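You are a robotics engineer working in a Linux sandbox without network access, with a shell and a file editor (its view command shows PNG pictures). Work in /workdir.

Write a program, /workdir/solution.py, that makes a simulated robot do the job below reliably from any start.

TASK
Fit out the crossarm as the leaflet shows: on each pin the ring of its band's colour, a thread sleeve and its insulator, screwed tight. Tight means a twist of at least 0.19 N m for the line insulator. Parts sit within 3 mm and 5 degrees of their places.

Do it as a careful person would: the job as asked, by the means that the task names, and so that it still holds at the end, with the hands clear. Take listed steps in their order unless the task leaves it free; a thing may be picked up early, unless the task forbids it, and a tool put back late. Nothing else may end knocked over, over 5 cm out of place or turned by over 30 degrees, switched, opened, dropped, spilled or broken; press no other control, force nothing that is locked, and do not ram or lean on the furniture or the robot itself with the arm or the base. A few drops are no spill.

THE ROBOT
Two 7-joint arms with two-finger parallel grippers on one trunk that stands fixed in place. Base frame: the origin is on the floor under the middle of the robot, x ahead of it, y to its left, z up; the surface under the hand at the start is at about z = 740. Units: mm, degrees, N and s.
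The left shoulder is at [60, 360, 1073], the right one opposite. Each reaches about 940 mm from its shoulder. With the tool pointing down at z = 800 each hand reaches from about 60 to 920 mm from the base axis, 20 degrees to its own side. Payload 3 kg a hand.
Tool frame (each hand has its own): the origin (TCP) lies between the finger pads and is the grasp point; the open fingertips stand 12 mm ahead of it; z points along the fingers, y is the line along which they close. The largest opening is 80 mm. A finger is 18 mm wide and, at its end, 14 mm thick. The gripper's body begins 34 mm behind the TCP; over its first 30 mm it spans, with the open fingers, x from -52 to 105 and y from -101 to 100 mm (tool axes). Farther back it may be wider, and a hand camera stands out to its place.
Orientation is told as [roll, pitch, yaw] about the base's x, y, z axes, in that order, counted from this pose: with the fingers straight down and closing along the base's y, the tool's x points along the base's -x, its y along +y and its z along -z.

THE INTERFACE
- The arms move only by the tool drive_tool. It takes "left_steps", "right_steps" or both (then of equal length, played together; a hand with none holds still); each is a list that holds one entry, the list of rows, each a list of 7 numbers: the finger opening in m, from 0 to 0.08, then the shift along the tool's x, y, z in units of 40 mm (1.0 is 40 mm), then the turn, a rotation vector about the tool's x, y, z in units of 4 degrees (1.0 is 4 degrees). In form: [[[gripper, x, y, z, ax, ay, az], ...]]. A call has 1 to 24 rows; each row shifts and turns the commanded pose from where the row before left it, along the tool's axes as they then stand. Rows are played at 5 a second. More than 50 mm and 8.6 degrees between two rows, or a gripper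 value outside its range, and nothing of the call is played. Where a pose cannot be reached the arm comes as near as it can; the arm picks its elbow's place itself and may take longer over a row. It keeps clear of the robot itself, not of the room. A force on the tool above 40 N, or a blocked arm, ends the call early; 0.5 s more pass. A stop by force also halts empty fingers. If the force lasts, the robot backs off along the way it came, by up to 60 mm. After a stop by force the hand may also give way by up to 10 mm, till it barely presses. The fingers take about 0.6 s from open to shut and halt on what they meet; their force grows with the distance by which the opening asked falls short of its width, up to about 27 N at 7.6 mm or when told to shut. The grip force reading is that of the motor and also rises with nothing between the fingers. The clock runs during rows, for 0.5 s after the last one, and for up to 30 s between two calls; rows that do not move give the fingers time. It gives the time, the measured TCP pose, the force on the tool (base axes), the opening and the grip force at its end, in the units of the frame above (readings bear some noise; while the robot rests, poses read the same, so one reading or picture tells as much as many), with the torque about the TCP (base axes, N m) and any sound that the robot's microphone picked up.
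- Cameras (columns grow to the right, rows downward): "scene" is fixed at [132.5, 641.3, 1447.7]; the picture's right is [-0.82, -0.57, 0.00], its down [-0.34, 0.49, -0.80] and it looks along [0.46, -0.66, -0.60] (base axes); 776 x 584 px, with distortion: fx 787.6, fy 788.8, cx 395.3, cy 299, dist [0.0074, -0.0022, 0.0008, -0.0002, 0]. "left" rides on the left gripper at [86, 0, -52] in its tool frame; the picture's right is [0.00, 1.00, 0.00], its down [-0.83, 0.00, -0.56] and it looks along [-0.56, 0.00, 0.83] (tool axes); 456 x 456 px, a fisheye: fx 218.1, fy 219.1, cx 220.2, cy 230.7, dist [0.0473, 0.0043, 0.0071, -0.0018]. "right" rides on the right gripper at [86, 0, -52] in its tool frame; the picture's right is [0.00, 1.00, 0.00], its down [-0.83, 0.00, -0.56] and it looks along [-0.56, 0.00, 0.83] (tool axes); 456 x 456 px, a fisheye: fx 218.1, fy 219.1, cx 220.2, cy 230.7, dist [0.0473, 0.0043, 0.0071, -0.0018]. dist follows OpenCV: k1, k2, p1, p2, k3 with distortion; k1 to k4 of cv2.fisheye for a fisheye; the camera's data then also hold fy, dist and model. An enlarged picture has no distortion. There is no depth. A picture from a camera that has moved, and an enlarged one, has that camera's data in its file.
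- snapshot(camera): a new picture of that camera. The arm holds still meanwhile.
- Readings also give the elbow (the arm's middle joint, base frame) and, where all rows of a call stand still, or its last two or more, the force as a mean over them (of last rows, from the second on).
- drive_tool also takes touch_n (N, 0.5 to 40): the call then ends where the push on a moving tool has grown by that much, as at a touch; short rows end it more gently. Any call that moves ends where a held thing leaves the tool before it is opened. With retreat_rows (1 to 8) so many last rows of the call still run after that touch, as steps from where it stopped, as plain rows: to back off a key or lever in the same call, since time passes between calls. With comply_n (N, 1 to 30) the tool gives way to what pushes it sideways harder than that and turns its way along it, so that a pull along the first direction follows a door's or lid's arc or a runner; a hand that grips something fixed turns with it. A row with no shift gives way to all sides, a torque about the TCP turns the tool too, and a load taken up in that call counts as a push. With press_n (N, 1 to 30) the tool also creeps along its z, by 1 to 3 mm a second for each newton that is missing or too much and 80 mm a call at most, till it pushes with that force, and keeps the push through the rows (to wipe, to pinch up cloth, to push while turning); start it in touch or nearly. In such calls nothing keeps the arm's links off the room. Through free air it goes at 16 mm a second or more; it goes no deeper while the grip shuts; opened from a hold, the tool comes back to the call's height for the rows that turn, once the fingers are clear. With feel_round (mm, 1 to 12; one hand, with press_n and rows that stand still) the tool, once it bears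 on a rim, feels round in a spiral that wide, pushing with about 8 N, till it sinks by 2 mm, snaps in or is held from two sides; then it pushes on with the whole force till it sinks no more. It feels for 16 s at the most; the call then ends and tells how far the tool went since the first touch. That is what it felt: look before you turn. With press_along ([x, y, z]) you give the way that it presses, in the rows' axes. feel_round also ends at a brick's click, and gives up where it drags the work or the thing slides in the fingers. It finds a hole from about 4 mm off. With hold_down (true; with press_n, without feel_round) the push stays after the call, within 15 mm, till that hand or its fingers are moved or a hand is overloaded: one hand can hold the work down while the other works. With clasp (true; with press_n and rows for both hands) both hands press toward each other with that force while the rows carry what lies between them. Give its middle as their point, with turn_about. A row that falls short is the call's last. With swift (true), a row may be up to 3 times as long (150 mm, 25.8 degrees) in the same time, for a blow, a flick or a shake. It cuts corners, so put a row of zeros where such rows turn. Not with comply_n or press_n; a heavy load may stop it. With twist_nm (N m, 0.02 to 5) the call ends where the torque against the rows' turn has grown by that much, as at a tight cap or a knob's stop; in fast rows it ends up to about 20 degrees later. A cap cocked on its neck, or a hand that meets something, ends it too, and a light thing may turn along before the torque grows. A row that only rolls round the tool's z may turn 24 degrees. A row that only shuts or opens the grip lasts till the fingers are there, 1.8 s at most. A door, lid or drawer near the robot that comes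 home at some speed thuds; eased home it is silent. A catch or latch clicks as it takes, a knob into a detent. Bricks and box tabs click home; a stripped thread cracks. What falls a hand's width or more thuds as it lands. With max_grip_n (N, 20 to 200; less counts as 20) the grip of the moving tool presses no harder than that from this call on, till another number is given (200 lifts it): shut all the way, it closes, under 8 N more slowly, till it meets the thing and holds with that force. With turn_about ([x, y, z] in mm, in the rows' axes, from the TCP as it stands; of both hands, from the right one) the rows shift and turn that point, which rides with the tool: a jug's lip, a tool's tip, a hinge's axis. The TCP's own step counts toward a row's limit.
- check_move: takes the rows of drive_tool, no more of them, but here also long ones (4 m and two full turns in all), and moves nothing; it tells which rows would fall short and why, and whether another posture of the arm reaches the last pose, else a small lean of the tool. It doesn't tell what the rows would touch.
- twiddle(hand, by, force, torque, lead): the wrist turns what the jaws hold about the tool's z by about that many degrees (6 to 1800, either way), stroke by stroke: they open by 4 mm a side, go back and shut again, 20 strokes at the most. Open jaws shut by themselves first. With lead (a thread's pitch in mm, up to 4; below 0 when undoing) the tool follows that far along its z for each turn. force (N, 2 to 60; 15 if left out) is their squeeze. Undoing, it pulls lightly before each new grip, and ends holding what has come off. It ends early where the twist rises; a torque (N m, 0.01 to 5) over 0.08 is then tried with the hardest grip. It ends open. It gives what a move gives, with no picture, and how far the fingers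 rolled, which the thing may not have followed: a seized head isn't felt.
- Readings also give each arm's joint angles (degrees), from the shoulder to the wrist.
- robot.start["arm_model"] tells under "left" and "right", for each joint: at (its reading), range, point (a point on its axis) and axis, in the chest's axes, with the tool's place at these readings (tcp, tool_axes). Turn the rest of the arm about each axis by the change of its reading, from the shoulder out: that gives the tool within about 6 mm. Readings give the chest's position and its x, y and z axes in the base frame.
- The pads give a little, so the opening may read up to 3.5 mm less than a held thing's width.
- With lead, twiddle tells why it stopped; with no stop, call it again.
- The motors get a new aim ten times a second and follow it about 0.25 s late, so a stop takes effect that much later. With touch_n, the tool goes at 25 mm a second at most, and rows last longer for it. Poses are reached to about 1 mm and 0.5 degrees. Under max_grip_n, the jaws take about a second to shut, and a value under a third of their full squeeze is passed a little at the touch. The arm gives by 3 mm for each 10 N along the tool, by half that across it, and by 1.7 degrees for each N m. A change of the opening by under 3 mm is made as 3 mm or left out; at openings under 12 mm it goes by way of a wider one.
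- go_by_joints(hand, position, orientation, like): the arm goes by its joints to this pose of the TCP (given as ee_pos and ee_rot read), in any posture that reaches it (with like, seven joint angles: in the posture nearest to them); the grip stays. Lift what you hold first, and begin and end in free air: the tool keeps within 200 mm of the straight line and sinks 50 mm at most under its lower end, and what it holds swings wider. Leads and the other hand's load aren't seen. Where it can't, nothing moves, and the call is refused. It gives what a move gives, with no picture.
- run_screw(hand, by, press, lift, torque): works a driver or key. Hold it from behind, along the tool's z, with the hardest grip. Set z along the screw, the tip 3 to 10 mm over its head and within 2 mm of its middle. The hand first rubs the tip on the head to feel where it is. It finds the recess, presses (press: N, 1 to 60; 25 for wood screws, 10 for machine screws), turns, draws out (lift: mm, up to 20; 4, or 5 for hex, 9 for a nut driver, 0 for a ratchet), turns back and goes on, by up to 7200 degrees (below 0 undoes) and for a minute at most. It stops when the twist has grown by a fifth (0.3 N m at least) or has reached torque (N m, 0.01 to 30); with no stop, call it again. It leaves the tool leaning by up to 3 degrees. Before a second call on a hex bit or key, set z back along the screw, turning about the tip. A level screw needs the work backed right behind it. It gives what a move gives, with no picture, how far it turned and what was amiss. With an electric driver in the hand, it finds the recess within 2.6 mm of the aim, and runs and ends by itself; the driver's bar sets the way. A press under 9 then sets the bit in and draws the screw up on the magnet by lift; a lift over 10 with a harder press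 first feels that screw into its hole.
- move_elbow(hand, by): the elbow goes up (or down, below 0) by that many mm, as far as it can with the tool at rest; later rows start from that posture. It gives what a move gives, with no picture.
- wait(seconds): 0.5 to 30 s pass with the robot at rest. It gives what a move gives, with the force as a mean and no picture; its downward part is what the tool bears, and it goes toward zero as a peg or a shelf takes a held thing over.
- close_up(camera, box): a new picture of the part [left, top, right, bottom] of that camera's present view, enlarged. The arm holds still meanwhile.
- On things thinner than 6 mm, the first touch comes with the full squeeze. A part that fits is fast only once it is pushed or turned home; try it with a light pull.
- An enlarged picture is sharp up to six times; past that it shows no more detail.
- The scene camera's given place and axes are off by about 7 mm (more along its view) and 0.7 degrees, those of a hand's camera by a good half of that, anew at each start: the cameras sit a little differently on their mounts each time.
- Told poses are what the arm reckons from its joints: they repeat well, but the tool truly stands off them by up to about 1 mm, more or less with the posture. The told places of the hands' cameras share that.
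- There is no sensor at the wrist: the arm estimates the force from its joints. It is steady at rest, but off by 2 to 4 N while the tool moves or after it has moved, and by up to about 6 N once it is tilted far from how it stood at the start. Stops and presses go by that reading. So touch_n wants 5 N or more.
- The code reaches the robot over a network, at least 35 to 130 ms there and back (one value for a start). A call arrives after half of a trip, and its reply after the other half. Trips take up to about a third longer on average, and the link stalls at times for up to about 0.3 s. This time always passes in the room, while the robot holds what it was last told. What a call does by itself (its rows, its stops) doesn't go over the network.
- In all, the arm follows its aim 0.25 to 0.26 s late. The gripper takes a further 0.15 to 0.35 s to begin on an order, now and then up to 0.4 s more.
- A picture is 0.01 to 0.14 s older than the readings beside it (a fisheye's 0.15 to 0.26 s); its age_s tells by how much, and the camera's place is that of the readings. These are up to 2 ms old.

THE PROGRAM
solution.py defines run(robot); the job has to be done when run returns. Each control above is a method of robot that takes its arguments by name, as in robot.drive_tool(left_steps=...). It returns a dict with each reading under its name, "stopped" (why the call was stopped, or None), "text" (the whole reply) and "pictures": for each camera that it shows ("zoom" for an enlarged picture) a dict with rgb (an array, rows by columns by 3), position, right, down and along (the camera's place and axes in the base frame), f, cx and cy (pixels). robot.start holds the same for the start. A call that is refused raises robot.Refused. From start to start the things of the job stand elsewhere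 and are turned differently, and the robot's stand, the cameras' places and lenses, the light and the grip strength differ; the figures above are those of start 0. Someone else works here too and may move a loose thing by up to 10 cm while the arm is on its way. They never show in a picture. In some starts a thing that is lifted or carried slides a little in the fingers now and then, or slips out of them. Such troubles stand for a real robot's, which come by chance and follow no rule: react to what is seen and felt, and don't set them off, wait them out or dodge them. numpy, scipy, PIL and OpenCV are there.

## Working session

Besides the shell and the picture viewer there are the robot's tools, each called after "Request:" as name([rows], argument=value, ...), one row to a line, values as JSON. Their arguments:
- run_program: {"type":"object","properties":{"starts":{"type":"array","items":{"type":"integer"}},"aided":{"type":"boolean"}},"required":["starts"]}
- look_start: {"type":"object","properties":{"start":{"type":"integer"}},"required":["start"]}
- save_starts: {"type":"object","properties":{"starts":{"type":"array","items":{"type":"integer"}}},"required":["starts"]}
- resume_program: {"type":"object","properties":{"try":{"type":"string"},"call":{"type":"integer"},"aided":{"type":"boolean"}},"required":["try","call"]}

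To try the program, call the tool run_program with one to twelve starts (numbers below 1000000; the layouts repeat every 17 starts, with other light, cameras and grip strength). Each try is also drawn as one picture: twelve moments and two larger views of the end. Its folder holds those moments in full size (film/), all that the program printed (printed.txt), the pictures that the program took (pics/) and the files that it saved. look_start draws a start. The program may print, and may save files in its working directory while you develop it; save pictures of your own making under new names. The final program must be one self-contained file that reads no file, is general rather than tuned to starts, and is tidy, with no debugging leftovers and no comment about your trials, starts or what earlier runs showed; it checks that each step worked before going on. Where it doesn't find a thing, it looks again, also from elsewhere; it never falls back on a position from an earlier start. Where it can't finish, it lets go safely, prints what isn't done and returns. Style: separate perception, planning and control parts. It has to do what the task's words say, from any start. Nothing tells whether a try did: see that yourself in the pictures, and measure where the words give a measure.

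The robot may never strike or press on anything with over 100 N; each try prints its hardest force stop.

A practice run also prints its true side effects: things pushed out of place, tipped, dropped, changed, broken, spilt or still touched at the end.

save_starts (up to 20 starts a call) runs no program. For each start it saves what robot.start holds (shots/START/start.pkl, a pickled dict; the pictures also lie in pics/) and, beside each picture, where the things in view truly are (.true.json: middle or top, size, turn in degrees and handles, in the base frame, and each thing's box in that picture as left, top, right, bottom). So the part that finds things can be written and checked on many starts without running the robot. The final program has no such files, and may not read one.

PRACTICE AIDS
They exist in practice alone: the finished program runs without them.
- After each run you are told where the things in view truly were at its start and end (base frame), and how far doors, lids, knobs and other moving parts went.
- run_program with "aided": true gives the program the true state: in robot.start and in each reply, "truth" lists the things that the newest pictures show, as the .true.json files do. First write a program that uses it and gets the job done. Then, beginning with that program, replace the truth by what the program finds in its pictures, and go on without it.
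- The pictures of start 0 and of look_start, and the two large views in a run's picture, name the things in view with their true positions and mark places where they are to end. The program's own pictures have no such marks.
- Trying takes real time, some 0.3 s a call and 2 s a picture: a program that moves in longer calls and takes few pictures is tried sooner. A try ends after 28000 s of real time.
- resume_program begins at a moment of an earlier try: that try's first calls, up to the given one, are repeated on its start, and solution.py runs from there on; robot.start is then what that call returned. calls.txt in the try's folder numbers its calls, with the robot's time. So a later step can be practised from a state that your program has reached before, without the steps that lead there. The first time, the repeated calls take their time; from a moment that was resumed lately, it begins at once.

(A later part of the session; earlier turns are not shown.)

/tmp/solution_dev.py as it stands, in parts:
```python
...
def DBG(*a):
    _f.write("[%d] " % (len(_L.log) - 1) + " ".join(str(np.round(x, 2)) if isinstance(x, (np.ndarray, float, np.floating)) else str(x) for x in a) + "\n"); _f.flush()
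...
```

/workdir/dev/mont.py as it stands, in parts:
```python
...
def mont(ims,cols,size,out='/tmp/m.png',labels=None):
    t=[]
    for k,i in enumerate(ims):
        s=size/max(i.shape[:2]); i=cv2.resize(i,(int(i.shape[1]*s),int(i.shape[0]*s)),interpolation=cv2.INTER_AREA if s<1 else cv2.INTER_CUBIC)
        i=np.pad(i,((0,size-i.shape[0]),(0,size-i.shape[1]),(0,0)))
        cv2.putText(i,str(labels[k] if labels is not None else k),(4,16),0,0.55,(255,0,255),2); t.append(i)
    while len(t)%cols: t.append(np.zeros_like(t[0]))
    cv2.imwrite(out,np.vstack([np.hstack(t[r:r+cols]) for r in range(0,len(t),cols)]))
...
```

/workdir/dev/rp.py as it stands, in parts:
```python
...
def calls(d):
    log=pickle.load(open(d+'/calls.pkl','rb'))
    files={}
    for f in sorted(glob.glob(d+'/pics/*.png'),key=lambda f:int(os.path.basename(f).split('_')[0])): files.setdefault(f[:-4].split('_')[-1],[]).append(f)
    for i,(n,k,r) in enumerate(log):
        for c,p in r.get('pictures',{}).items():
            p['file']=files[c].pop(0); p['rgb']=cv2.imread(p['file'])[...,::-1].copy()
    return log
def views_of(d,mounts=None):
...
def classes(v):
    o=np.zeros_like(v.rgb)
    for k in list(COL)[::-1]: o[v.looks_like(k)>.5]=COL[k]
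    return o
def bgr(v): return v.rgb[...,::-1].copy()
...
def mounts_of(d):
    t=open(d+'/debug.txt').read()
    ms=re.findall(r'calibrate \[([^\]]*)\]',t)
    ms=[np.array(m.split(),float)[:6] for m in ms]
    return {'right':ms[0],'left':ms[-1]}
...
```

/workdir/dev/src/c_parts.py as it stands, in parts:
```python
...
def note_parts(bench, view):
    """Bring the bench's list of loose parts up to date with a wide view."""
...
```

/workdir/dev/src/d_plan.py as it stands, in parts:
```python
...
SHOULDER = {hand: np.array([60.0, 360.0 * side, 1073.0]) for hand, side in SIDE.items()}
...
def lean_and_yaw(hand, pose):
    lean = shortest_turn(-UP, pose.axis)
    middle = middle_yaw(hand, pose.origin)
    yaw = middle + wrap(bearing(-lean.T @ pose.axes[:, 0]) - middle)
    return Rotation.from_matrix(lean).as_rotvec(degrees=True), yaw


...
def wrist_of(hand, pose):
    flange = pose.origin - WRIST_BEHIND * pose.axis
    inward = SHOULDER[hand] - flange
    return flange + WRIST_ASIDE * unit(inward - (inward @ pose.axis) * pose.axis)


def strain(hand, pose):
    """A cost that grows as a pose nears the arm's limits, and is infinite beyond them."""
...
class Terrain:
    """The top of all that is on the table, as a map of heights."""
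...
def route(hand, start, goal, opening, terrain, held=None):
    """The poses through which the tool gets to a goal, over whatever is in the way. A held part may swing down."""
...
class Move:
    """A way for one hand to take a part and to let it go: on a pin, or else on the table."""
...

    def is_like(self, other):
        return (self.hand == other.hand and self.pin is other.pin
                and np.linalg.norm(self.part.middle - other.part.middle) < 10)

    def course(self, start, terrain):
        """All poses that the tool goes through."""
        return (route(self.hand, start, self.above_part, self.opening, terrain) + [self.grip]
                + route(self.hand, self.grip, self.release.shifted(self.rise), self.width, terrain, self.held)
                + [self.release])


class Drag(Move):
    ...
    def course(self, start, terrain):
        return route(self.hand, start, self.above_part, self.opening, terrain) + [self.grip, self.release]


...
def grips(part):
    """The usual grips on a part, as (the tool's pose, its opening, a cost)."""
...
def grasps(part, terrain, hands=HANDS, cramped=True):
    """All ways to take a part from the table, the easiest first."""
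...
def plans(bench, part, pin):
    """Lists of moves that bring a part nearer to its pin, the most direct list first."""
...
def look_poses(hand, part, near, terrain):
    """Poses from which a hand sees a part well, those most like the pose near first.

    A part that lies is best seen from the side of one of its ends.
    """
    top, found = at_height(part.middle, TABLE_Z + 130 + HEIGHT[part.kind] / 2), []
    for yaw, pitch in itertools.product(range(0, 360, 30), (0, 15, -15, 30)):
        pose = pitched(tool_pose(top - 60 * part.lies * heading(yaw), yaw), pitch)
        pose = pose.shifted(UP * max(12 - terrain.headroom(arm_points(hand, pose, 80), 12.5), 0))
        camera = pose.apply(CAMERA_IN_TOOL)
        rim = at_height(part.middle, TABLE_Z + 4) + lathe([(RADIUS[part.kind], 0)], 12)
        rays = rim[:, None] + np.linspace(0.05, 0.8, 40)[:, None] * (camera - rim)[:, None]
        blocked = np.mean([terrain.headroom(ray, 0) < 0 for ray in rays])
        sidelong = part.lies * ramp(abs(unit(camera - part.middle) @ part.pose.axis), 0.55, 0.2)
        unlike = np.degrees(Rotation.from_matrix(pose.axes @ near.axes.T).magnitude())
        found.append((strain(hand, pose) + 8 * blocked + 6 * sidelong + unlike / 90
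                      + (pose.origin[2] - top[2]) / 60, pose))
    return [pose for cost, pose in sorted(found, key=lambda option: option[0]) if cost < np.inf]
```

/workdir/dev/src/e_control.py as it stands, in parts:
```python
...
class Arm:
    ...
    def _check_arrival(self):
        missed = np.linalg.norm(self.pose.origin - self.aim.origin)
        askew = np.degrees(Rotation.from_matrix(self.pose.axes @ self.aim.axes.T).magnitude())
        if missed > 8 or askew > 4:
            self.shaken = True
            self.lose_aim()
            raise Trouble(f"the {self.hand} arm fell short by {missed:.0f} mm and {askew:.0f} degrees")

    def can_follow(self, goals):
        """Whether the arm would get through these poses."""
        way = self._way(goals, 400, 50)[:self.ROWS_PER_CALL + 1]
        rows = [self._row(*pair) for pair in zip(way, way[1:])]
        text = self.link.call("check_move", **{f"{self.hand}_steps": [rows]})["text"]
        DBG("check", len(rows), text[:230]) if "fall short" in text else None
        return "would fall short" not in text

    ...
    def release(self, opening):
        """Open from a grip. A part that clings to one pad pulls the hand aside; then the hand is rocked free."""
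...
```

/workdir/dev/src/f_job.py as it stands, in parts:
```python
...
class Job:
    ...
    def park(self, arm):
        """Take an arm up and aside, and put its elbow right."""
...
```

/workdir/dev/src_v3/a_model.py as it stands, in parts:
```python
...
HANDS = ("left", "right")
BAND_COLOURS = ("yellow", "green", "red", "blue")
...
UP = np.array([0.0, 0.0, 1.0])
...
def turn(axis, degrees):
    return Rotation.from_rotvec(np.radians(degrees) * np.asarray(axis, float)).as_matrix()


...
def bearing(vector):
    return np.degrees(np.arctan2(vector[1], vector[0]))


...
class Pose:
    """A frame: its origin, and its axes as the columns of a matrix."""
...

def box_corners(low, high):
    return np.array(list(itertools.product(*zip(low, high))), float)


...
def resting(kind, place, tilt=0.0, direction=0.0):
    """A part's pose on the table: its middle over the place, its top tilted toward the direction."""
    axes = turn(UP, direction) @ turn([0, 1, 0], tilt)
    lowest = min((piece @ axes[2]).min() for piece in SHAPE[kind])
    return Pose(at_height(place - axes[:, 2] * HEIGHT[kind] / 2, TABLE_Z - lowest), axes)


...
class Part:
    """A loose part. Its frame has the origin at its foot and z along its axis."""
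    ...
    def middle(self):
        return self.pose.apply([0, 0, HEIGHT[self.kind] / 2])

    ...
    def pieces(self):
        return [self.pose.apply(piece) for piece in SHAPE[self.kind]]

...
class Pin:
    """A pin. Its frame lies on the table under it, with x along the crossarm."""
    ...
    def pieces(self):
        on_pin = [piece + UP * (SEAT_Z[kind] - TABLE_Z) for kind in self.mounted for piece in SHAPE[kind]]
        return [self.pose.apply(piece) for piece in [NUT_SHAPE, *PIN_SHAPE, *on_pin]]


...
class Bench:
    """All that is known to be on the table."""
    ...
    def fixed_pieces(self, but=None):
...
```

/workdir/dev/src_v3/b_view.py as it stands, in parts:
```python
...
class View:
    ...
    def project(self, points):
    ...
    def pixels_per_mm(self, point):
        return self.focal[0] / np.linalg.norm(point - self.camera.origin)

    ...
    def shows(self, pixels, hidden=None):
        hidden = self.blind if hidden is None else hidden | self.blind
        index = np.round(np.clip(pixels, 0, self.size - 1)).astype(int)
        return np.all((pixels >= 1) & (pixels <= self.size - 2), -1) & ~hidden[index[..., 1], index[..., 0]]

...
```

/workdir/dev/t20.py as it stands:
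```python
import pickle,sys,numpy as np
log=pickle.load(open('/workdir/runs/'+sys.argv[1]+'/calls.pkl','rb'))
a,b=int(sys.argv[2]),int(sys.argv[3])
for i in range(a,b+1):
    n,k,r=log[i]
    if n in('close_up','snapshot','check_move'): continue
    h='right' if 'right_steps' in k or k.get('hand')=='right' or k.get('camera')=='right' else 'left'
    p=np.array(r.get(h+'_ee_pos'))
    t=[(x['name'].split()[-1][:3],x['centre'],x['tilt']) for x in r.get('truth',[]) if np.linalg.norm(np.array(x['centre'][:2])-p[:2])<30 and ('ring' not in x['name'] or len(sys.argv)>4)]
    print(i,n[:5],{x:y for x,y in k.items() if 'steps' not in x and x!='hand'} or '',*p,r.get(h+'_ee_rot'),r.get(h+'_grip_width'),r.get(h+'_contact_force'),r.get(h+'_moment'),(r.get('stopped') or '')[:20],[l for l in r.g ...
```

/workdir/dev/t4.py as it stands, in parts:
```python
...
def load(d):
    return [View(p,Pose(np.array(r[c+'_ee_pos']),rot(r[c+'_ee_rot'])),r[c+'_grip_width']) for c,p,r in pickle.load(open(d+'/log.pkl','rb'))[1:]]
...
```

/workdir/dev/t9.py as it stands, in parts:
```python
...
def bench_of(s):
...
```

```bash
cd /workdir/dev; cat > t40.py <<'E'
from t9 import *
d='/workdir/runs/032_start48'
V=views_of(d,mounts_of(d))
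print([ (i,v.hand) for i,v in V.items() if 213<=i<=308 and v.fisheye])
T=np.array([633,-221,750.5])
ims=[]
for i,v in V.items():
    if 213<=i<=308 and v.fisheye:
        p=v.project(T)
        if v.shows(p[None])[0]:
            x,y=p.astype(int); 
            a=bgr(v); c=classes(v)
            def crop(a):
                a=cv2.copyMakeBorder(a,40,40,40,40,0)[y:y+80,x:x+80]; a=cv2.resize(a,(240,240),interpolation=cv2.INTER_CUBIC); cv2.putText(a,str(i),(3,15),0,.5,(0,0,255)); return a
            ims+= [crop(a),crop(c)]
            print(i,v.hand,v.camera.origin,v.pixels_per_mm(T))
mont(ims[:36],6,240)
E
python3 t40.py
```

```text
[(216, 'right'), (220, 'left'), (223, 'left'), (227, 'right'), (229, 'right'), (231, 'right'), (233, 'right'), (235, 'right'), (237, 'right'), (240, 'left'), (242, 'left'), (244, 'left'), (246, 'left'), (249, 'right'), (251, 'right'), (253, 'right'), (255, 'right'), (258, 'left'), (260, 'left'), (262, 'left'), (264, 'left'), (266, 'left'), (268, 'left'), (271, 'right'), (273, 'right'), (275, 'right'), (277, 'right'), (279, 'right'), (284, 'right'), (287, 'left'), (289, 'left'), (291, 'left'), (293, 'left'), (296, 'right'), (298, 'right'), (300, 'right'), (302, 'right'), (304, 'right'), (306, 'right'), (308, 'right')]
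216 right [ 653.983 -236.427 1056.085] 0.7111339977196164
227 right [ 271.841 -669.267  932.091] 0.36132114212108685
229 right [ 271.942 -668.874 1056.391] 0.3347377533337771
231 right [ 538.801 -554.886  930.989] 0.5577125476289653
233 right [ 538.403 -556.185 1055.39 ] 0.4711831130236057
235 right [ 728.81  -338.682  931.393] 0.9236981370301032
237 right [ 728.586 -337.588 1056.082] 0.6400614443191343
240 left [ 435.349  454.903 1153.063] 0.2688769500863123
244 left [ 624.536  155.592 1152.855] 0.39570773584608165
246 left [ 414.236  175.195 1151.952] 0.360512120261018
249 right [ 439.484 -453.443 1145.787] 0.43819399395669967
251 right [ 659.314 -412.283 1146.478] 0.4950683532409856
253 right [ 629.017 -152.883 1146.078] 0.5433211465599161
255 right [ 419.002 -173.332 1145.396] 0.4828696775698978
260 left [ 693.841  366.798 1061.857] 0.3265236159169547
266 left [ 608.429   16.49  1153.159] 0.4659027474703405
268 left [ 398.328   36.291 1153.359] 0.4095708907924331
271 right [ 422.771 -320.59  1145.386] 0.4758771162540399
273 right [ 641.386 -281.478 1146.087] 0.5448808035606104
275 right [ 612.589  -21.081 1145.589] 0.49203658355376234
277 right [ 401.132  -41.167 1145.398] 0.4433079764836478
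279 right [ 775.595 -356.235  928.493] 0.8225598776114811
284 right [ 746.255 -241.825 1054.996] 0.669957126367719
287 left [ 534.913  446.525 1153.074] 0.27759773974744983
291 left [ 724.717  147.633 1152.763] 0.3941953775250214
293 left [ 515.214  167.835 1152.46 ] 0.38161203072825234
296 right [ 534.89  -444.392 1146.778] 0.46866298347928875
298 right [ 754.488 -404.386 1146.881] 0.4811073749666405
300 right [ 723.998 -144.686 1146.578] 0.527448801500906
302 right [ 513.802 -164.982 1146.978] 0.522043407089242
```

View /tmp/m.png

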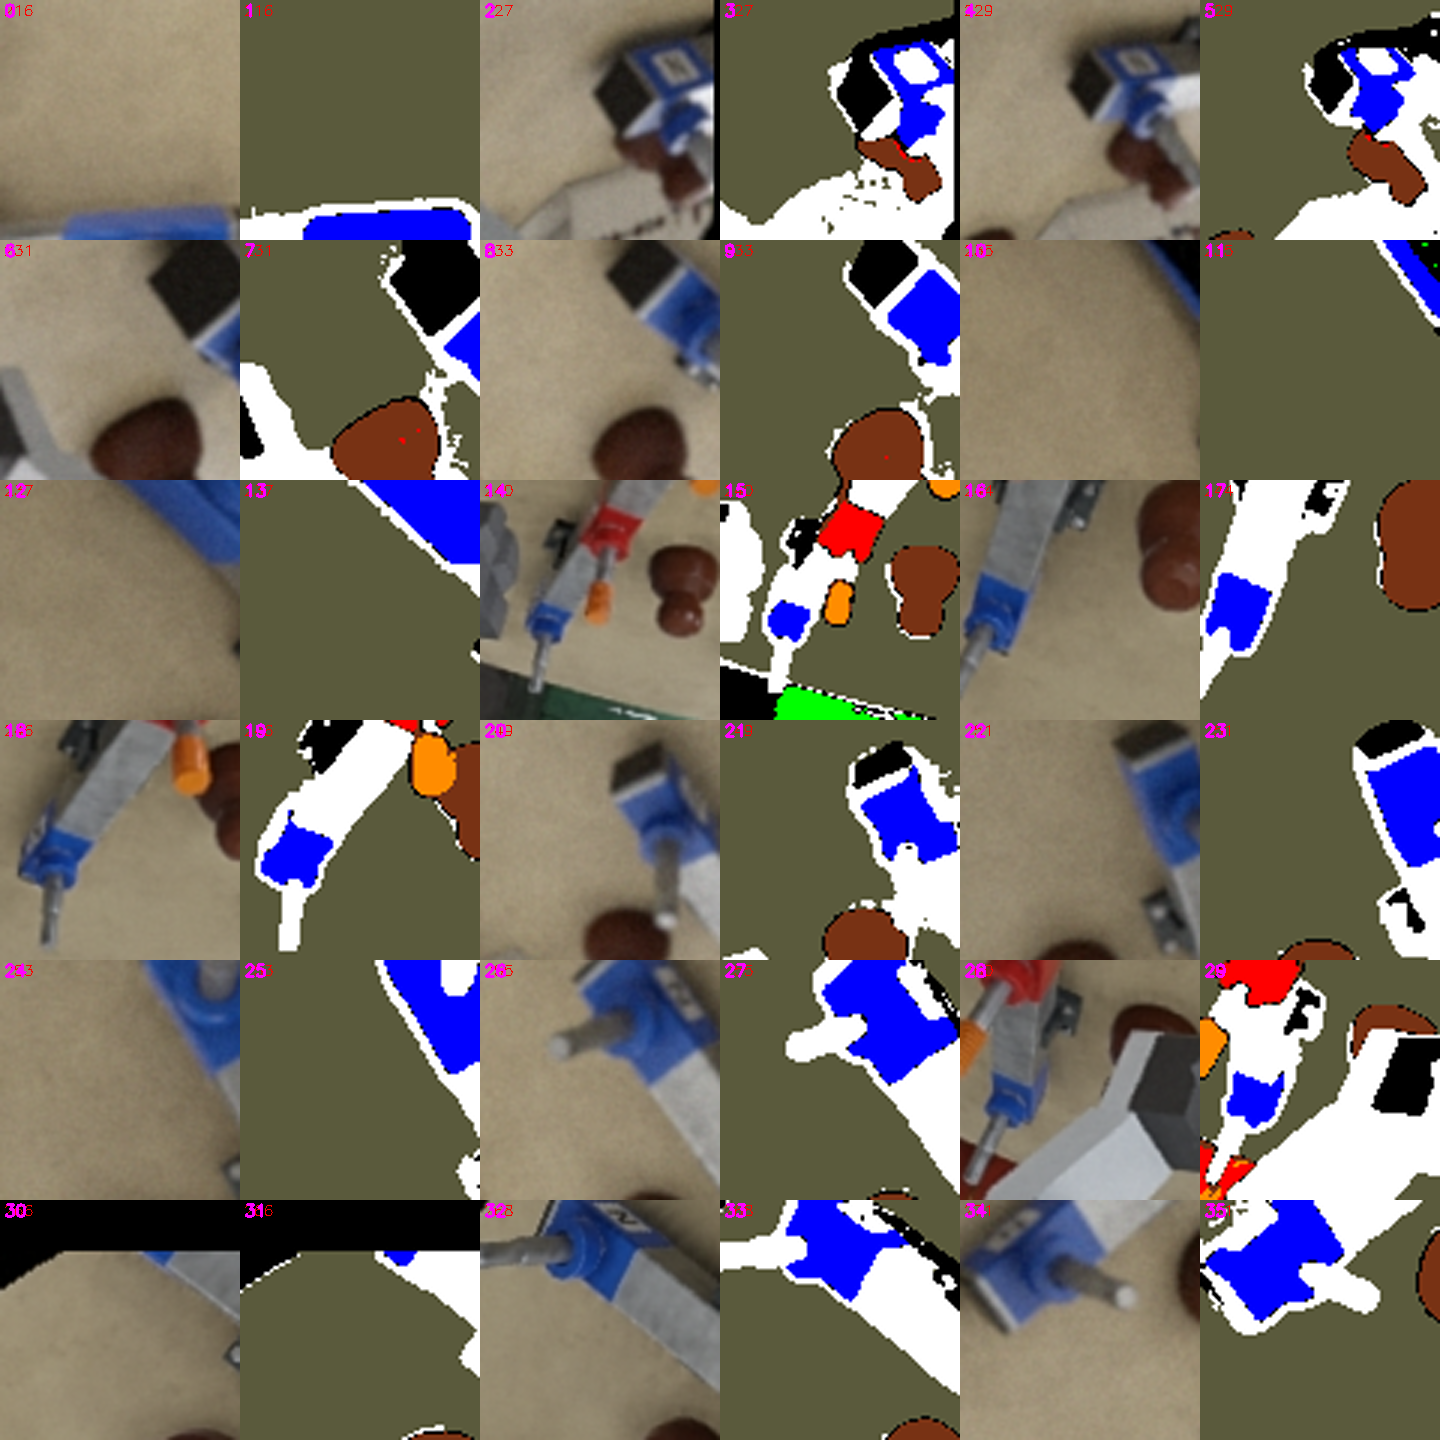

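```bash
cd /workdir/dev; cat > t41.py <<'E'
import pickle,numpy as np
log=pickle.load(open('/workdir/runs/032_start48/calls.pkl','rb'))
prev=None
for i in range(200,len(log)):
    n,k,r=log[i]
    if 'truth' not in r: continue
    s=[(t['centre'],t['tilt']) for t in r['truth'] if 'sleeve' in t['name'] and not (abs(t['centre'][0]-570)<3 and t['centre'][1]>-100)]
    if s!=prev: print(i,n,s,r.get('right_ee_pos'),r.get('right_grip_width'),r.get('right_contact_force'))
    prev=s
E
python3 t41.py | cut -c1-200 | head -70
```

```text
200 drive_tool [([570.0, -230.0, 910.0], 4)] [571.8, -225.7, 916.9] 20.5 [0.8, -1.2, 0.6]
201 drive_tool [([570.0, -230.0, 876.0], 4)] [572.3, -225.3, 882.4] 20.5 [0.9, -0.6, -0.9]
202 drive_tool [([570.0, -230.0, 869.0], 3)] [572.0, -225.7, 875.9] 20.5 [0.8, -0.1, 0.2]
203 drive_tool [([570.0, -230.0, 870.0], 3)] [577.2, -230.1, 876.6] 34.8 [15.5, -8.3, -2.2]
204 drive_tool [([570.0, -230.0, 871.0], 3)] [577.4, -229.9, 877.0] 35.1 [13.9, -9.7, -0.3]
206 drive_tool [([563.0, -225.0, 916.0], 3)] [572.2, -225.6, 922.8] 37.4 [1.2, -0.4, -0.3]
207 drive_tool [([564.0, -225.0, 916.0], 3)] [572.3, -225.5, 922.8] 37.4 [1.1, -0.4, -0.2]
208 drive_tool [([562.0, -229.0, 921.0], 2)] [570.5, -230.2, 928.0] 37.4 [0.5, -0.6, 0.0]
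210 drive_tool [([565.0, -237.0, 921.0], 1)] [570.5, -230.0, 927.9] 37.4 [1.3, -1.6, -0.6]
212 drive_tool [([574.0, -239.0, 921.0], 1)] [570.3, -230.6, 927.8] 37.4 [0.8, -1.0, 0.6]
213 close_up [([574.0, -240.0, 921.0], 1)] None None None
214 drive_tool [([573.0, -239.0, 1003.0], 2)] [569.9, -230.4, 1009.9] 37.4 [0.4, -0.6, -1.2]
215 drive_tool [([572.0, -260.0, 1003.0], 1)] [570.1, -230.2, 1010.2] 80.0 [0.6, 0.1, -0.4]
217 drive_tool [([448.0, -484.0, 1093.0], 1)] [459.5, -510.8, 1100.0] 80.0 [0.0, -1.0, -0.4]
218 drive_tool [([445.0, -510.0, 1093.0], 1)] [449.1, -539.3, 1099.8] 80.0 [0.8, -0.6, 1.5]
226 drive_tool [([351.0, -640.0, 879.0], 1)] [355.4, -669.2, 886.1] 80.0 [0.9, -0.2, -1.4]
228 drive_tool [([351.0, -640.0, 1004.0], 1)] [355.4, -669.2, 1010.8] 80.0 [0.9, -1.2, -0.5]
230 drive_tool [([593.0, -490.0, 878.0], 1)] [611.2, -513.1, 885.0] 80.0 [0.1, -0.1, 0.4]
231 snapshot [([593.0, -491.0, 878.0], 1)] None None None
232 drive_tool [([593.0, -491.0, 1003.0], 1)] [610.7, -514.4, 1009.7] 80.0 [0.2, -0.6, -0.9]
234 drive_tool [([783.0, -274.0, 879.0], 1)] [801.0, -296.7, 885.8] 80.0 [1.3, -0.7, 0.6]
236 drive_tool [([783.0, -273.0, 1003.0], 1)] [800.9, -296.0, 1010.1] 80.0 [0.7, -0.9, -0.2]
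238 drive_tool [([447.0, -512.0, 1093.0], 1)] [451.3, -540.4, 1099.9] 80.0 [0.1, -0.6, -0.3]
246 snapshot [([447.0, -511.0, 1093.0], 1)] None None None
247 drive_tool [([447.0, -512.0, 1093.0], 1)] [451.3, -540.6, 1099.9] 80.0 [0.8, -1.8, 0.2]
248 drive_tool [([453.0, -370.0, 1093.0], 1)] [480.4, -380.4, 1099.7] 80.0 [0.3, -1.6, 0.0]
250 drive_tool [([673.0, -329.0, 1094.0], 1)] [700.5, -339.8, 1100.7] 80.0 [0.2, -0.9, 0.4]
251 snapshot [([673.0, -329.0, 1093.0], 1)] None None None
252 drive_tool [([643.0, -70.0, 1093.0], 1)] [670.4, -80.4, 1100.5] 80.0 [0.9, -0.7, 0.0]
254 drive_tool [([433.0, -89.0, 1093.0], 1)] [460.4, -100.5, 1099.8] 80.0 [1.1, -1.2, -0.4]
256 drive_tool [([445.0, -511.0, 1095.0], 1)] [449.2, -540.2, 1101.8] 80.0 [0.3, -0.2, 0.7]
261 drive_tool [([446.0, -511.0, 1095.0], 1)] [449.7, -539.8, 1101.6] 80.0 [0.9, -0.5, 0.0]
262 snapshot [([445.0, -511.0, 1095.0], 1)] None None None
267 drive_tool [([446.0, -511.0, 1095.0], 1)] [449.7, -539.9, 1101.5] 80.0 [-0.1, -1.3, -1.2]
268 snapshot [([445.0, -511.0, 1095.0], 1)] None None None
270 drive_tool [([499.0, -357.0, 1093.0], 1)] [481.3, -379.8, 1099.5] 80.0 [1.0, -0.7, -0.6]
272 drive_tool [([718.0, -318.0, 1093.0], 1)] [700.3, -340.5, 1100.2] 80.0 [1.3, -1.0, 0.4]
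274 drive_tool [([690.0, -58.0, 1093.0], 1)] [671.5, -80.4, 1099.9] 80.0 [0.6, -0.5, -0.8]
276 drive_tool [([479.0, -77.0, 1094.0], 1)] [460.1, -100.2, 1100.0] 80.0 [1.0, -0.6, -0.9]
278 drive_tool [([790.0, -273.0, 876.0], 1)] [817.4, -283.2, 883.2] 80.0 [2.0, -1.3, -0.2]
281 drive_tool [([830.0, -257.0, 879.0], 1)] [818.8, -283.3, 886.0] 80.0 [-0.4, -1.0, 0.4]
283 drive_tool [([830.0, -257.0, 1003.0], 1)] [818.4, -283.3, 1010.0] 80.0 [1.2, -1.0, -0.3]
284 snapshot [([830.0, -257.0, 1002.0], 1)] None None None
285 drive_tool [([446.0, -512.0, 1094.0], 1)] [450.1, -540.5, 1100.3] 80.0 [1.6, -0.2, -0.3]
286 drive_tool [([446.0, -511.0, 1094.0], 1)] [450.5, -540.3, 1100.5] 80.0 [0.9, -0.8, -0.1]
287 snapshot [([447.0, -511.0, 1094.0], 1)] None None None
288 drive_tool [([446.0, -511.0, 1094.0], 1)] [450.4, -540.3, 1100.6] 80.0 [-0.4, -0.6, 0.6]
290 drive_tool [([446.0, -512.0, 1094.0], 1)] [450.5, -540.5, 1100.4] 80.0 [0.7, -1.2, 1.0]
292 drive_tool [([446.0, -511.0, 1094.0], 1)] [450.5, -540.4, 1100.5] 80.0 [1.1, -1.7, 0.8]
295 drive_tool [([461.0, -403.0, 1094.0], 1)] [480.6, -380.5, 1100.6] 80.0 [1.4, -0.4, 0.1]
296 snapshot [([460.0, -403.0, 1094.0], 1)] None None None
297 drive_tool [([680.0, -363.0, 1094.0], 1)] [700.2, -340.3, 1100.7] 80.0 [0.4, -0.6, -0.4]
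299 drive_tool [([650.0, -103.0, 1094.0], 1)] [669.8, -80.4, 1101.1] 80.0 [-0.2, -0.7, -0.1]
301 drive_tool [([440.0, -123.0, 1094.0], 1)] [459.8, -100.4, 1101.2] 80.0 [2.0, 0.1, -0.1]
303 drive_tool [([315.0, 104.0, 879.0], 1)] [343.3, 108.6, 886.0] 80.0 [1.0, -0.3, 0.3]
305 drive_tool [([315.0, 104.0, 1004.0], 1)] [343.6, 108.2, 1011.0] 80.0 [0.8, -0.1, -0.7]
307 drive_tool [([226.0, 366.0, 878.0], 1)] [248.9, 384.3, 885.1] 80.0 [0.2, -1.3, 0.3]
309 drive_tool [([226.0, 366.0, 1003.0], 1)] [248.5, 384.6, 1010.3] 80.0 [0.8, 0.3, -0.6]
310 snapshot [([225.0, 366.0, 1003.0], 1)] None None None
311 drive_tool [([226.0, 366.0, 1033.0], 1)] [249.0, 384.7, 1040.0] 80.0 [-1.3, -1.0, -0.9]
312 go_by_joints [([446.0, -512.0, 1093.0], 1)] [450.4, -540.6, 1100.0] 80.0 [0.3, -1.0, 0.6]
313 drive_tool [([446.0, -511.0, 1093.0], 1)] [450.5, -540.3, 1100.2] 80.0 [1.6, -0.9, -0.5]
330 drive_tool [([447.0, -511.0, 1093.0], 1)] [450.7, -540.4, 1099.8] 80.0 [0.9, -1.1, 0.5]
331 drive_tool [([446.0, -511.0, 1093.0], 1)] [450.5, -540.3, 1100.1] 80.0 [1.1, -1.0, 1.2]
337 twiddle [([446.0, -511.0, 1093.0], 0)] [450.5, -540.3, 1100.1] 80.0 [1.0, -0.2, 0.7]
339 drive_tool [([447.0, -511.0, 1093.0], 0)] [450.7, -540.3, 1100.0] 80.0 [1.5, 0.2, 0.5]
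340 drive_tool [([446.0, -511.0, 1093.0], 0)] [450.5, -540.3, 1100.1] 80.0 [0.7, -0.5, 0.8]
342 drive_tool [([447.0, -511.0, 1093.0], 0)] [450.7, -540.2, 1100.0] 80.0 [0.9, 0.0, 0.5]
343 drive_tool [([656.0, -98.0, 905.0], 1)] [683.3, -108.9, 912.4] 80.0 [1.2, -1.8, -0.3]
346 check_move [([656.0, -99.0, 905.0], 1)] None None None
```

```bash
cd /workdir/dev; cat > t42.py <<'E'
from t9 import *
b=bench_of(1)
b.parts=[p for p in b.parts if p.colour=='white']
for p in b.pins: p.mounted=['ring','sleeve']; p.done=['ring','sleeve']
for p in b.pins[:2]: p.mounted.append('insulator'); p.done.append('insulator')
part=Part('brown',resting('insulator',np.array([268,-150,0.]),104,bearing([-.86,-.45,0])))
b.parts.append(part)
pin=b.pins[2]
t=Terrain(b.pieces(part))
for g in grasps(part,t)[:14]: print(g.hand,round(g.cost,1),g.grip.axis,lean_and_yaw(g.hand,g.grip)[1],np.linalg.norm(wrist_of(g.hand,g.grip)-SHOULDER[g.hand]))
for k,ms in enumerate(plans(b,part,pin)):
    print(k,len(ms),[(type(m).__name__,m.hand,round(m.cost,1),m.release.origin.round().tolist()) for m in ms[:3]], {m.hand for m in ms})
d='/workdir/runs/032_start52'
V=views_of(d,mounts_of(d))
for i,v in V.items():
    if 256<=i<=355 and v.fisheye:
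        note_parts(b,v); print(i,v.hand,[(p.colour,p.middle.round().tolist(),round(float(p.quality),2),p.lies) for p in b.parts if p.colour=='brown'])
E
python3 t42.py
```

```text
left 0.1 [ 0.  0. -1.] -152.37892501692448 476.26551161870094
left 0.8 [ 0.154  0.081 -0.985] -152.37892501692448 482.2245821519219
left 1.6 [ 0.303  0.159 -0.94 ] -152.37892501692448 491.2232063736052
left 2.5 [ 0.443  0.232 -0.866] -152.37892501692448 503.0665973744279
left 2.7 [ 0.303  0.159 -0.94 ] 27.62107498307553 491.22320637360525
left 3.5 [ 0.57   0.298 -0.766] -152.37892501692448 517.446885843685
left 3.6 [ 0.443  0.232 -0.866] 27.62107498307553 503.06659737442783
left 4.6 [ 0.679  0.355 -0.643] -152.37892501692448 533.9450253140569
0 3 [('Raising', 'left', np.float64(9.8), [345.0, -110.0, 808.0]), ('Raising', 'left', np.float64(12.2), [345.0, -110.0, 808.0]), ('Raising', 'left', np.float64(16.7), [345.0, -110.0, 808.0])] {'left'}
1 51 [('Raising', 'left', np.float64(9.8), [345.0, -110.0, 808.0]), ('Raising', 'left', np.float64(12.2), [345.0, -110.0, 808.0]), ('Move', 'left', np.float64(13.2), [376.0, -23.0, 766.0])] {'left'}
2 48 [('Move', 'left', np.float64(3.1), [390.0, -4.0, 766.0]), ('Move', 'left', np.float64(3.1), [384.0, -3.0, 766.0]), ('Move', 'left', np.float64(3.1), [396.0, -3.0, 766.0])] {'left'}
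3 60 [('Drag', 'left', np.float64(0.5), [243.0, -150.0, 831.0]), ('Drag', 'left', np.float64(0.5), [244.0, -149.0, 831.0]), ('Drag', 'left', np.float64(0.7), [243.0, -149.0, 831.0])] {'left'}
256 left [('brown', [268.0, -150.0, 771.0], 0.93, np.True_)]
265 right [('brown', [268.0, -150.0, 771.0], 0.93, np.True_)]
300 left [('brown', [268.0, -150.0, 771.0], 0.93, np.True_)]
302 left [('brown', [268.0, -150.0, 771.0], 0.93, np.True_)]
304 left [('brown', [268.0, -150.0, 771.0], 0.93, np.True_)]
306 left [('brown', [268.0, -150.0, 771.0], 0.93, np.True_)]
310 right [('brown', [268.0, -150.0, 771.0], 0.93, np.True_)]
312 right [('brown', [268.0, -150.0, 771.0], 0.93, np.True_)]
314 right [('brown', [268.0, -150.0, 771.0], 0.93, np.True_)]
316 right [('brown', [268.0, -150.0, 771.0], 0.93, np.True_)]
319 left [('brown', [268.0, -150.0, 771.0], 0.93, np.True_)]
321 left [('brown', [268.0, -150.0, 771.0], 0.93, np.True_)]
323 left [('brown', [268.0, -150.0, 771.0], 0.93, np.True_)]
325 left [('brown', [268.0, -150.0, 771.0], 0.93, np.True_)]
328 right [('brown', [268.0, -150.0, 771.0], 0.93, np.True_)]
330 right [('brown', [268.0, -150.0, 771.0], 0.93, np.True_)]
332 right [('brown', [268.0, -150.0, 771.0], 0.93, np.True_)]
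334 right [('brown', [268.0, -150.0, 771.0], 0.86, np.True_)]
337 left [('brown', [268.0, -150.0, 771.0], 0.86, np.True_)]
339 left [('brown', [268.0, -150.0, 771.0], 0.86, np.True_)]
341 left [('brown', [268.0, -150.0, 771.0], 0.86, np.True_)]
343 left [('brown', [268.0, -150.0, 771.0], 0.86, np.True_)]
346 right [('brown', [268.0, -150.0, 771.0], 0.86, np.True_)]
348 right [('brown', [268.0, -150.0, 771.0], 0.86, np.True_)]
350 right [('brown', [268.0, -150.0, 771.0], 0.86, np.True_)]
352 right [('brown', [268.0, -150.0, 771.0], 0.86, np.True_)]
354 right [('brown', [268.0, -150.0, 771.0], 0.86, np.True_)]
```

```bash
cd /workdir/dev; ls exp*; cat exp_drop.py; python3 t20.py 032_start52 248 262 | cut -c1-220; sed -n 255,264p ../runs/032_start52/calls.txt | cut -c1-200
```

```text
exp_cling.py
exp_cling2.py
exp_drop.py
exp_head.py
exp_slip.py
exp_thread.py
exp_thread2.py
exp_tight.py

# ---- experiment: drop parts on purpose
_hover = Job.hover
_S = {"n": 0}
def hover(self, arm, move, held):
    if move.pin and (move.pin.colour, held.kind) not in _S:
        _S[move.pin.colour, held.kind] = 1
        rng = _S.setdefault("rng", np.random.default_rng(int(abs(self.link.robot.start["left_ee_pos"][0] * 1000 + self.link.robot.start["right_ee_pos"][1] * 10))))
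        if rng.random() < {"ring": 0.15, "sleeve": 0.5, "insulator": 0.4}[held.kind]:
            terrain = Terrain(self.bench.pieces())
            for _ in range(3000):
                place = move.pin.place() + [rng.uniform(-130, 130), rng.uniform(-120, 120), rng.uniform(30, 110)]
                pose = pitched(tool_pose(place, rng.uniform(0, 360)), rng.uniform(45, 60))
                pts = pose.apply(np.vstack(held.pieces()))
                if angle_between(pose.axes @ held.pose.axis, UP) > 44 and 4 < terrain.headroom(pts, 2.5) < 25 and pts[:, 2].min() < TABLE_Z + 30 and effort(move, pose, terrain) < 9 and arm.can_follow(route(arm.hand, arm.aim, pose, arm.width, terrain, held)):
                    self.go(arm, pose, held)
                    arm.set_opening(80)
                    arm.move(arm.aim.at_height(ABOVE_PIN + 60))
                    arm.set_opening(0)
                    DBG("DROPPED", held.colour, place, TRUE(pts.mean(0), held.kind))
                    break
    return _hover(self, arm, move, held)
Job.hover = hover
248 drive {'touch_n': 8.0} 370.2 -96.6 807.0 [0.0, 0.2, -104.9] 72.0 [-1.3, 1.5, 1.5] [-0.07, -0.3, 0.32]   [('ins', [369.0, -96.0, 782.0], 0)]
249 drive  369.9 -96.6 807.0 [0.1, 0.2, -105.0] 49.9 [-0.8, 2.1, 1.6] [-0.12, -0.23, 0.34]   [('ins', [369.0, -96.0, 783.0], 0)]
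250 drive  370.5 -96.1 949.0 [-0.1, -0.2, -104.9] 27.9 [-1.8, 1.4, -0.3] [-0.22, -0.25, 0.1] stopped in row 6 (le  []
251 drive  370.1 -96.1 948.9 [-0.1, -0.2, -105.0] 47.7 [-1.8, 1.2, -0.4] [-0.18, -0.31, 0.21]   []
252 drive  369.7 -96.4 1010.1 [-0.1, -0.3, -104.9] 47.7 [-0.4, 2.1, -0.4] [-0.33, -0.09, 0.21]   []
253 drive  369.8 -96.4 1010.3 [-0.1, -0.3, -105.0] 79.7 [-0.9, 2.2, 0.0] [-0.27, -0.14, 0.18]   []
255 drive  272.5 -137.7 912.0 [-0.2, 0.2, -119.8] 79.7 [-0.7, 1.8, 1.0] [-0.13, -0.17, 0.43]   [('ins', [267.0, -149.0, 772.0], 104)]
258 drive  272.8 -137.9 912.6 [0.1, 0.0, -30.0] 79.7 [-1.4, 3.3, 1.3] [-0.32, -0.16, 0.23]   [('ins', [267.0, -149.0, 772.0], 104)]
262 drive  448.0 525.9 1099.1 [-0.2, -0.1, -1.0] 79.7 [-1.6, 2.9, 0.7] [-0.36, -0.22, 0.16]   []
255 524.4 s drive_tool
256 524.5 s snapshot
257 524.7 s close_up
258 528.2 s drive_tool
259 528.3 s close_up
260 529.5 s check_move
261 529.6 s check_move
262 538.0 s drive_tool
263 538.8 s drive_tool
264 542.2 s drive_tool
```

```bash
cd /workdir/dev; head -20 exp_cling2.py | cut -c1-200; python3 - <<'E'
import re
s=open('src/d_plan.py').read()
old=s[s.index("    def is_like(self, other):"):s.index("    def course(self, start, terrain):\n        \"\"\"All poses")]
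new='''    def is_like(self, other):
        return type(self) is type(other) and self.hand == other.hand and all(
            np.linalg.norm(one.origin - two.origin) < 15 and angle_apart(one, two) < 8
            for one, two in ((self.grip, other.grip), (self.release, other.release)))

'''
s=s.replace(old,new)
s=s.replace("""        unlike = np.degrees(Rotation.from_matrix(pose.axes @ near.axes.T).magnitude())
        found.append((strain(hand, pose) + 8 * blocked + 6 * sidelong + unlike / 90
""","""        found.append((strain(hand, pose) + 8 * blocked + 6 * sidelong + angle_apart(pose, near) / 90
""")
open('src/d_plan.py','w').write(s)
s=open('src/a_model.py').read()
s=s.replace('''def box_corners(low, high):''','''def angle_apart(one, other):
    """The angle of the turn from one pose to another."""
    return np.degrees(np.arccos(np.clip((np.sum(one.axes * other.axes) - 1) / 2, -1, 1)))


def box_corners(low, high):''')
open('src/a_model.py','w').write(s)
s=open('src/e_control.py').read()
s=s.replace("""        missed = np.linalg.norm(self.pose.origin - self.aim.origin)
        askew = np.degrees(Rotation.from_matrix(self.pose.axes @ self.aim.axes.T).magnitude())
""","""        missed, askew = np.linalg.norm(self.pose.origin - self.aim.origin), angle_apart(self.pose, self.aim)
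""")
open('src/e_control.py','w').write(s)
E
cat > exp_near.py <<'E'

def run(robot):
    st = dict(robot.start); st["pictures"] = {h: robot.snapshot(camera=h)["pictures"][h] for h in HANDS}; robot.start = st
    job = Job(robot)
    pins=[Pin(c,Pose(np.array([570,420-200*i,740.]),turn(UP,-90))) for i,c in enumerate(BAND_COLOURS)]
    for p in pins: p.seen_by={h:p.pose for h in HANDS}; p.mounted=['ring','sleeve']; p.done=['ring','sleeve']
    b=job.bench=Bench(pins)
    part=Part('brown',resting('insulator',np.array([268,-150,0.]),104,bearing([-.86,-.45,0])))
    b.parts.append(part); arm=job.arms['left']; terrain=Terrain(b.fixed_pieces())
    for k,ms in enumerate(plans(b,part,pins[2])):
        seen=set()
        for m in ms:
            key=tuple(m.grip.axes.round(1).ravel())
            if key in seen or len(seen)>9: continue
            seen.add(key)
            DBG(k,type(m).__name__,m.cost,m.grip.axis,lean_and_yaw('left',m.grip)[1],arm.can_follow(m.course(arm.aim,terrain)))
    arm=job.arms['right']
    DBG("right")
    job.park(job.arms['left'])
    for pose,opening,cost in grips(part):
        m=Move('right',part,pose,opening)
        DBG(pose.axis,lean_and_yaw('right',pose)[1],np.linalg.norm(wrist_of('right',m.above_part)-SHOULDER['right']),arm.can_follow(route('right',arm.aim,m.above_part,72,terrain)+[pose]))
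E
./build.sh exp_near.py
```

```text
import numpy as np, collections, itertools
from scipy.spatial.transform import Rotation as R
CONFIGS=%s
def run(robot):
    rng=np.random.default_rng(%d)
    r=robot.start; H='right'; D=np.diag([-1.,1,-1])
    def pose(r): return np.array(r[H+'_ee_pos']),R.from_euler('xyz',r[H+'_ee_rot'],degrees=True).as_matrix()@D
    def row(op,sh=(0,0,0),rv=(0,0,0)): return [op/1000,*[float(s)/40 for s in sh],*[float(a)/4 for a in rv]]
    def hard(r): return ([l for l in r['text'].split('\n') if l.startswith('stopped')] or [''])[0].split(' at ')[-1][:5]
    def go(r,P,B,op=37,**k):
        p,A=pose(r); rv=R.from_matrix(A.T@B).as_rotvec(degrees=True); n=int(np.linalg.norm(rv)/8)+1; rows=[]
        for i in range(n):
            rows.append(row(op,(P-p)@A/n,rv/n)); A=A@R.from_rotvec(rv/n,degrees=True).as_matrix()
        return robot.drive_tool(right_steps=[rows+[row(op)]],**k)
    def there_and_back(sh,rv,n): return [row(37,np.array(sh)/n,np.array(rv)/n)]*n+[row(37)]*2+[row(37,-np.array(sh)/n,-np.array(rv)/n)]*n
    Z=(0,0,0)
    MAN={'y+':there_and_back(Z,(0,24,0),8),'y-':there_and_back(Z,(0,-24,0),8),'x+':there_and_back(Z,(10,0,0),5),'x-':there_and_back(Z,(-10,0,0),5),
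         'z+':there_and_back(Z,(0,0,40),8),'z-':there_and_back(Z,(0,0,-40),8),'sx+':there_and_back((8,0,0),Z,5),'sx-':there_and_back((-8,0,0),Z,5)}
    C=collections.defaultdict(collections.Counter); yaw0=r[H+'_ee_rot'][2]; home=pose(r)[0]
    for n in range(%d):
```

Request:
resume_program(try="032_start52", call=258, aided=true)

```text
start 52: the program ran to its end; ended at 543 s after 51 calls; force stops 0; side effects: none; picture: runs/040_start52/film.png
truly, at the start (base frame, mm): phase ring middle [414.0, 56.0, 748.0], turned -143.0 degrees; thread sleeve middle [679.0, 300.0, 755.0], turned 117.0 degrees; phase ring middle [616.0, 105.0, 748.0], turned 43.0 degrees; thread sleeve middle [499.0, 249.0, 755.0], turned 26.0 degrees; phase ring middle [481.0, 123.0, 748.0], turned 12.0 degrees; thread sleeve middle [508.0, 59.0, 755.0], turned 160.0 degrees; phase ring middle [625.0, 173.0, 748.0], turned 148.0 degrees; thread sleeve middle [688.0, 9.0, 755.0], turned 19.0 degrees; line insulator middle [836.0, 462.0, 782.0], turned -115.0 degrees; line insulator middle [369.0, -96.0, 782.0], turned 11.0 degrees; line insulator middle [764.0, -238.0, 782.0], turned 164.0 degrees; line insulator middle [358.0, 339.0, 782.0], turned -13.0 degrees; leaflet middle [864.0, 120.0, 873.0], turned -90.0 degrees
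truly, at the end (base frame, mm): phase ring middle [570.0, 220.0, 806.0], turned -20.0 degrees; thread sleeve middle [570.0, 219.0, 867.0], turned 132.0 degrees; phase ring middle [570.0, 20.0, 806.0], turned -62.0 degrees; thread sleeve middle [571.0, 20.0, 867.0], turned 56.0 degrees; phase ring middle [570.0, -180.0, 806.0], turned -17.0 degrees; thread sleeve middle [570.0, -180.0, 867.0], turned 49.0 degrees; line insulator middle [570.0, 420.0, 866.0], turned -134.0 degrees; line insulator middle [267.0, -149.0, 772.0], turned -108.0 degrees; line insulator middle [764.0, -238.0, 782.0], turned 164.0 degrees; line insulator middle [358.0, 339.0, 782.0], turned -13.0 degrees
```

```bash
cd /workdir/dev; cut -c1-210 ../runs/040_start52/debug.txt
```

```text
[3] check 12 left hand would fall short: row 3, 4, 5, 6, 7, 8 (row 3: the arm would meet the other arm; short by 12.0 mm and 28.0 degrees; another posture of the arm reaches the last pose)
[3] 0 Raising 9.77 [ 0.68  0.36 -0.64] -152.38 False
[4] check 9 left hand would fall short: row 2, 3 (row 2: the arm would meet the other arm; short by 11.0 mm and 11.0 degrees; another posture of the arm reaches the last pose)
[4] 0 Raising 12.17 [ 0.44  0.23 -0.87] 27.62 False
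[5] 0 Raising 16.7 [ 0.3   0.16 -0.94] 27.62 True
[6] check 12 left hand would fall short: row 3, 4, 5, 6, 7, 8 (row 3: the arm would meet the other arm; short by 12.0 mm and 28.0 degrees; another posture of the arm reaches the last pose)
[6] 1 Raising 9.77 [ 0.68  0.36 -0.64] -152.38 False
[7] check 9 left hand would fall short: row 2, 3 (row 2: the arm would meet the other arm; short by 11.0 mm and 11.0 degrees; another posture of the arm reaches the last pose)
[7] 1 Raising 12.17 [ 0.44  0.23 -0.87] 27.62 False
[8] 1 Move 12.74 [ 0.  0. -1.] -152.38 True
[9] 1 Move 14.17 [ 0.15  0.08 -0.98] -152.38 True
[10] 1 Move 15.8 [ 0.3   0.16 -0.94] -152.38 True
[11] 1 Raising 16.7 [ 0.3   0.16 -0.94] 27.62 True
[12] check 11 left hand would fall short: row 4, 5, 6, 7 (row 4: the arm would meet the other arm; short by 12.0 mm and 25.0 degrees; another posture of the arm reaches the last pose)
[12] 1 Move 17.63 [ 0.44  0.23 -0.87] -152.38 False
[13] check 11 left hand would fall short: row 3, 4, 5, 6, 7, 8 (row 3: the arm would meet the other arm; short by 7.0 mm and 14.0 degrees; another posture of the arm reaches the last pose)
[13] 1 Move 19.65 [ 0.57  0.3  -0.77] -152.38 False
[14] 2 Move 3.07 [ 0.  0. -1.] -152.38 True
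[15] 2 Move 4.51 [ 0.15  0.08 -0.98] -152.38 True
[16] 2 Move 6.13 [ 0.3   0.16 -0.94] -152.38 True
[17] 2 Move 7.25 [ 0.3   0.16 -0.94] 27.62 True
[18] check 11 left hand would fall short: row 4, 5, 6, 7, 8 (row 4: the arm would meet the other arm; short by 12.0 mm and 25.0 degrees; another posture of the arm reaches the last pose)
[18] 2 Move 7.96 [ 0.44  0.23 -0.87] -152.38 False
[19] check 10 left hand would fall short: row 2, 3, 4 (row 2: the arm would meet the other arm; short by 11.0 mm and 11.0 degrees; another posture of the arm reaches the last pose)
[19] 2 Move 9.08 [ 0.44  0.23 -0.87] 27.62 False
[20] check 12 left hand would fall short: row 3, 4, 5, 6, 7, 8 (row 3: the arm would meet the other arm; short by 7.0 mm and 14.0 degrees; another posture of the arm reaches the last pose)
[20] 2 Move 9.99 [ 0.57  0.3  -0.77] -152.38 False
[21] check 12 left hand would fall short: row 3, 4, 5, 6, 7, 8, 9 (row 3: the arm would meet the other arm; short by 12.0 mm and 28.0 degrees; another posture of the arm reaches the last pose)
[21] 2 Move 12.21 [ 0.68  0.36 -0.64] -152.38 False
[22] 3 Drag 0.46 [ 0.  0. -1.] -143.42 True
[23] 3 Drag 0.48 [-0.  0. -1.] -166.46 True
[24] 3 Drag 0.68 [ 0.02 -0.02 -1.  ] -123.15 True
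[25] 3 Drag 0.74 [-0.    0.01 -1.  ] -30.99 True
[26] 3 Drag 0.78 [-0.   -0.01 -1.  ] -136.97 True
[27] 3 Drag 0.85 [ 0.01  0.02 -1.  ] -88.13 True
[28] 3 Drag 0.94 [ 0.   -0.02 -1.  ] -109.32 True
[29] 3 Drag 1.07 [-0.01  0.02 -1.  ] -152.64 True
[30] 3 Drag 1.12 [ 0.  0. -1.] -184.9 True
[31] 3 Drag 1.22 [ 0.04  0.01 -1.  ] -74.3 True
[31] right
[34] check 6 right hand would fall short: row 6 (row 6: joint 3, 7 at its end (1 is at the shoulder); short by 14.0 mm and 0.0 degrees; another posture of the arm reaches the last pose)
[34] [ 0.  0. -1.] 207.62 185.24 False
[35] check 6 right hand would fall short: row 4, 5, 6 (row 4: joint 2, 4 at its end (1 is at the shoulder); short by 74.0 mm and 31.0 degrees; another posture of the arm reaches the last pose)
[35] [ 0.15  0.08 -0.98] 207.62 154.75 False
[36] [-0.15 -0.08 -0.98] 207.62 220.43 True
[37] check 7 right hand would fall short: row 3, 4, 5, 6, 7 (row 3: joint 2, 4 at its end (1 is at the shoulder); short by 14.0 mm and 6.0 degrees; another posture of the arm reaches the last pose)
[37] [ 0.3   0.16 -0.94] 207.62 132.88 False
[38] [-0.3  -0.16 -0.94] 207.62 257.73 True
[39] check 7 right hand would fall short: row 3, 4, 5, 6, 7 (row 3: joint 2, 4 at its end (1 is at the shoulder); short by 38.0 mm and 16.0 degrees; another posture of the arm reaches the last pose)
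[39] [ 0.44  0.23 -0.87] 207.62 123.51 False
[40] [-0.44 -0.23 -0.87] 207.62 295.49 True
[41] check 7 right hand would fall short: row 3, 4, 5, 6, 7 (row 3: joint 2, 4 at its end (1 is at the shoulder); short by 56.0 mm and 24.0 degrees; another posture of the arm reaches the last pose)
[41] [ 0.57  0.3  -0.77] 207.62 125.7 False
[42] check 8 right hand would fall short: row 3, 4, 5, 6, 7, 8 (row 3: joint 2, 4 at its end (1 is at the shoulder); short by 21.0 mm and 9.0 degrees; another posture of the arm reaches the last pose)
[42] [ 0.68  0.36 -0.64] 207.62 129.4 False
[43] [ 0.  0. -1.] 27.62 185.24 True
[44] [-0.15 -0.08 -0.98] 27.62 220.43 True
[45] check 3 right hand would fall short: row 2, 3 (row 2: joint 2, 4 at its end (1 is at the shoulder); short by 174.0 mm and 11.0 degrees; another posture of the arm reaches the last pose)
[45] [ 0.15  0.08 -0.98] 27.62 154.75 False
[46] [-0.3  -0.16 -0.94] 27.62 257.73 True
[47] check 3 right hand would fall short: row 2, 3 (row 2: joint 2, 4 at its end (1 is at the shoulder); short by 212.0 mm and 15.0 degrees; another posture of the arm reaches the last pose)
[47] [ 0.3   0.16 -0.94] 27.62 132.88 False
[48] [-0.44 -0.23 -0.87] 27.62 295.49 True
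[49] check 3 right hand would fall short: row 2, 3 (row 2: joint 4 at its end (1 is at the shoulder); short by 241.0 mm and 20.0 degrees; another posture of the arm reaches the last pose)
[49] [ 0.44  0.23 -0.87] 27.62 123.51 False
[50] [-0.57 -0.3  -0.77] 27.62 332.63 True
[51] [-0.68 -0.36 -0.64] 27.62 368.37 True
```

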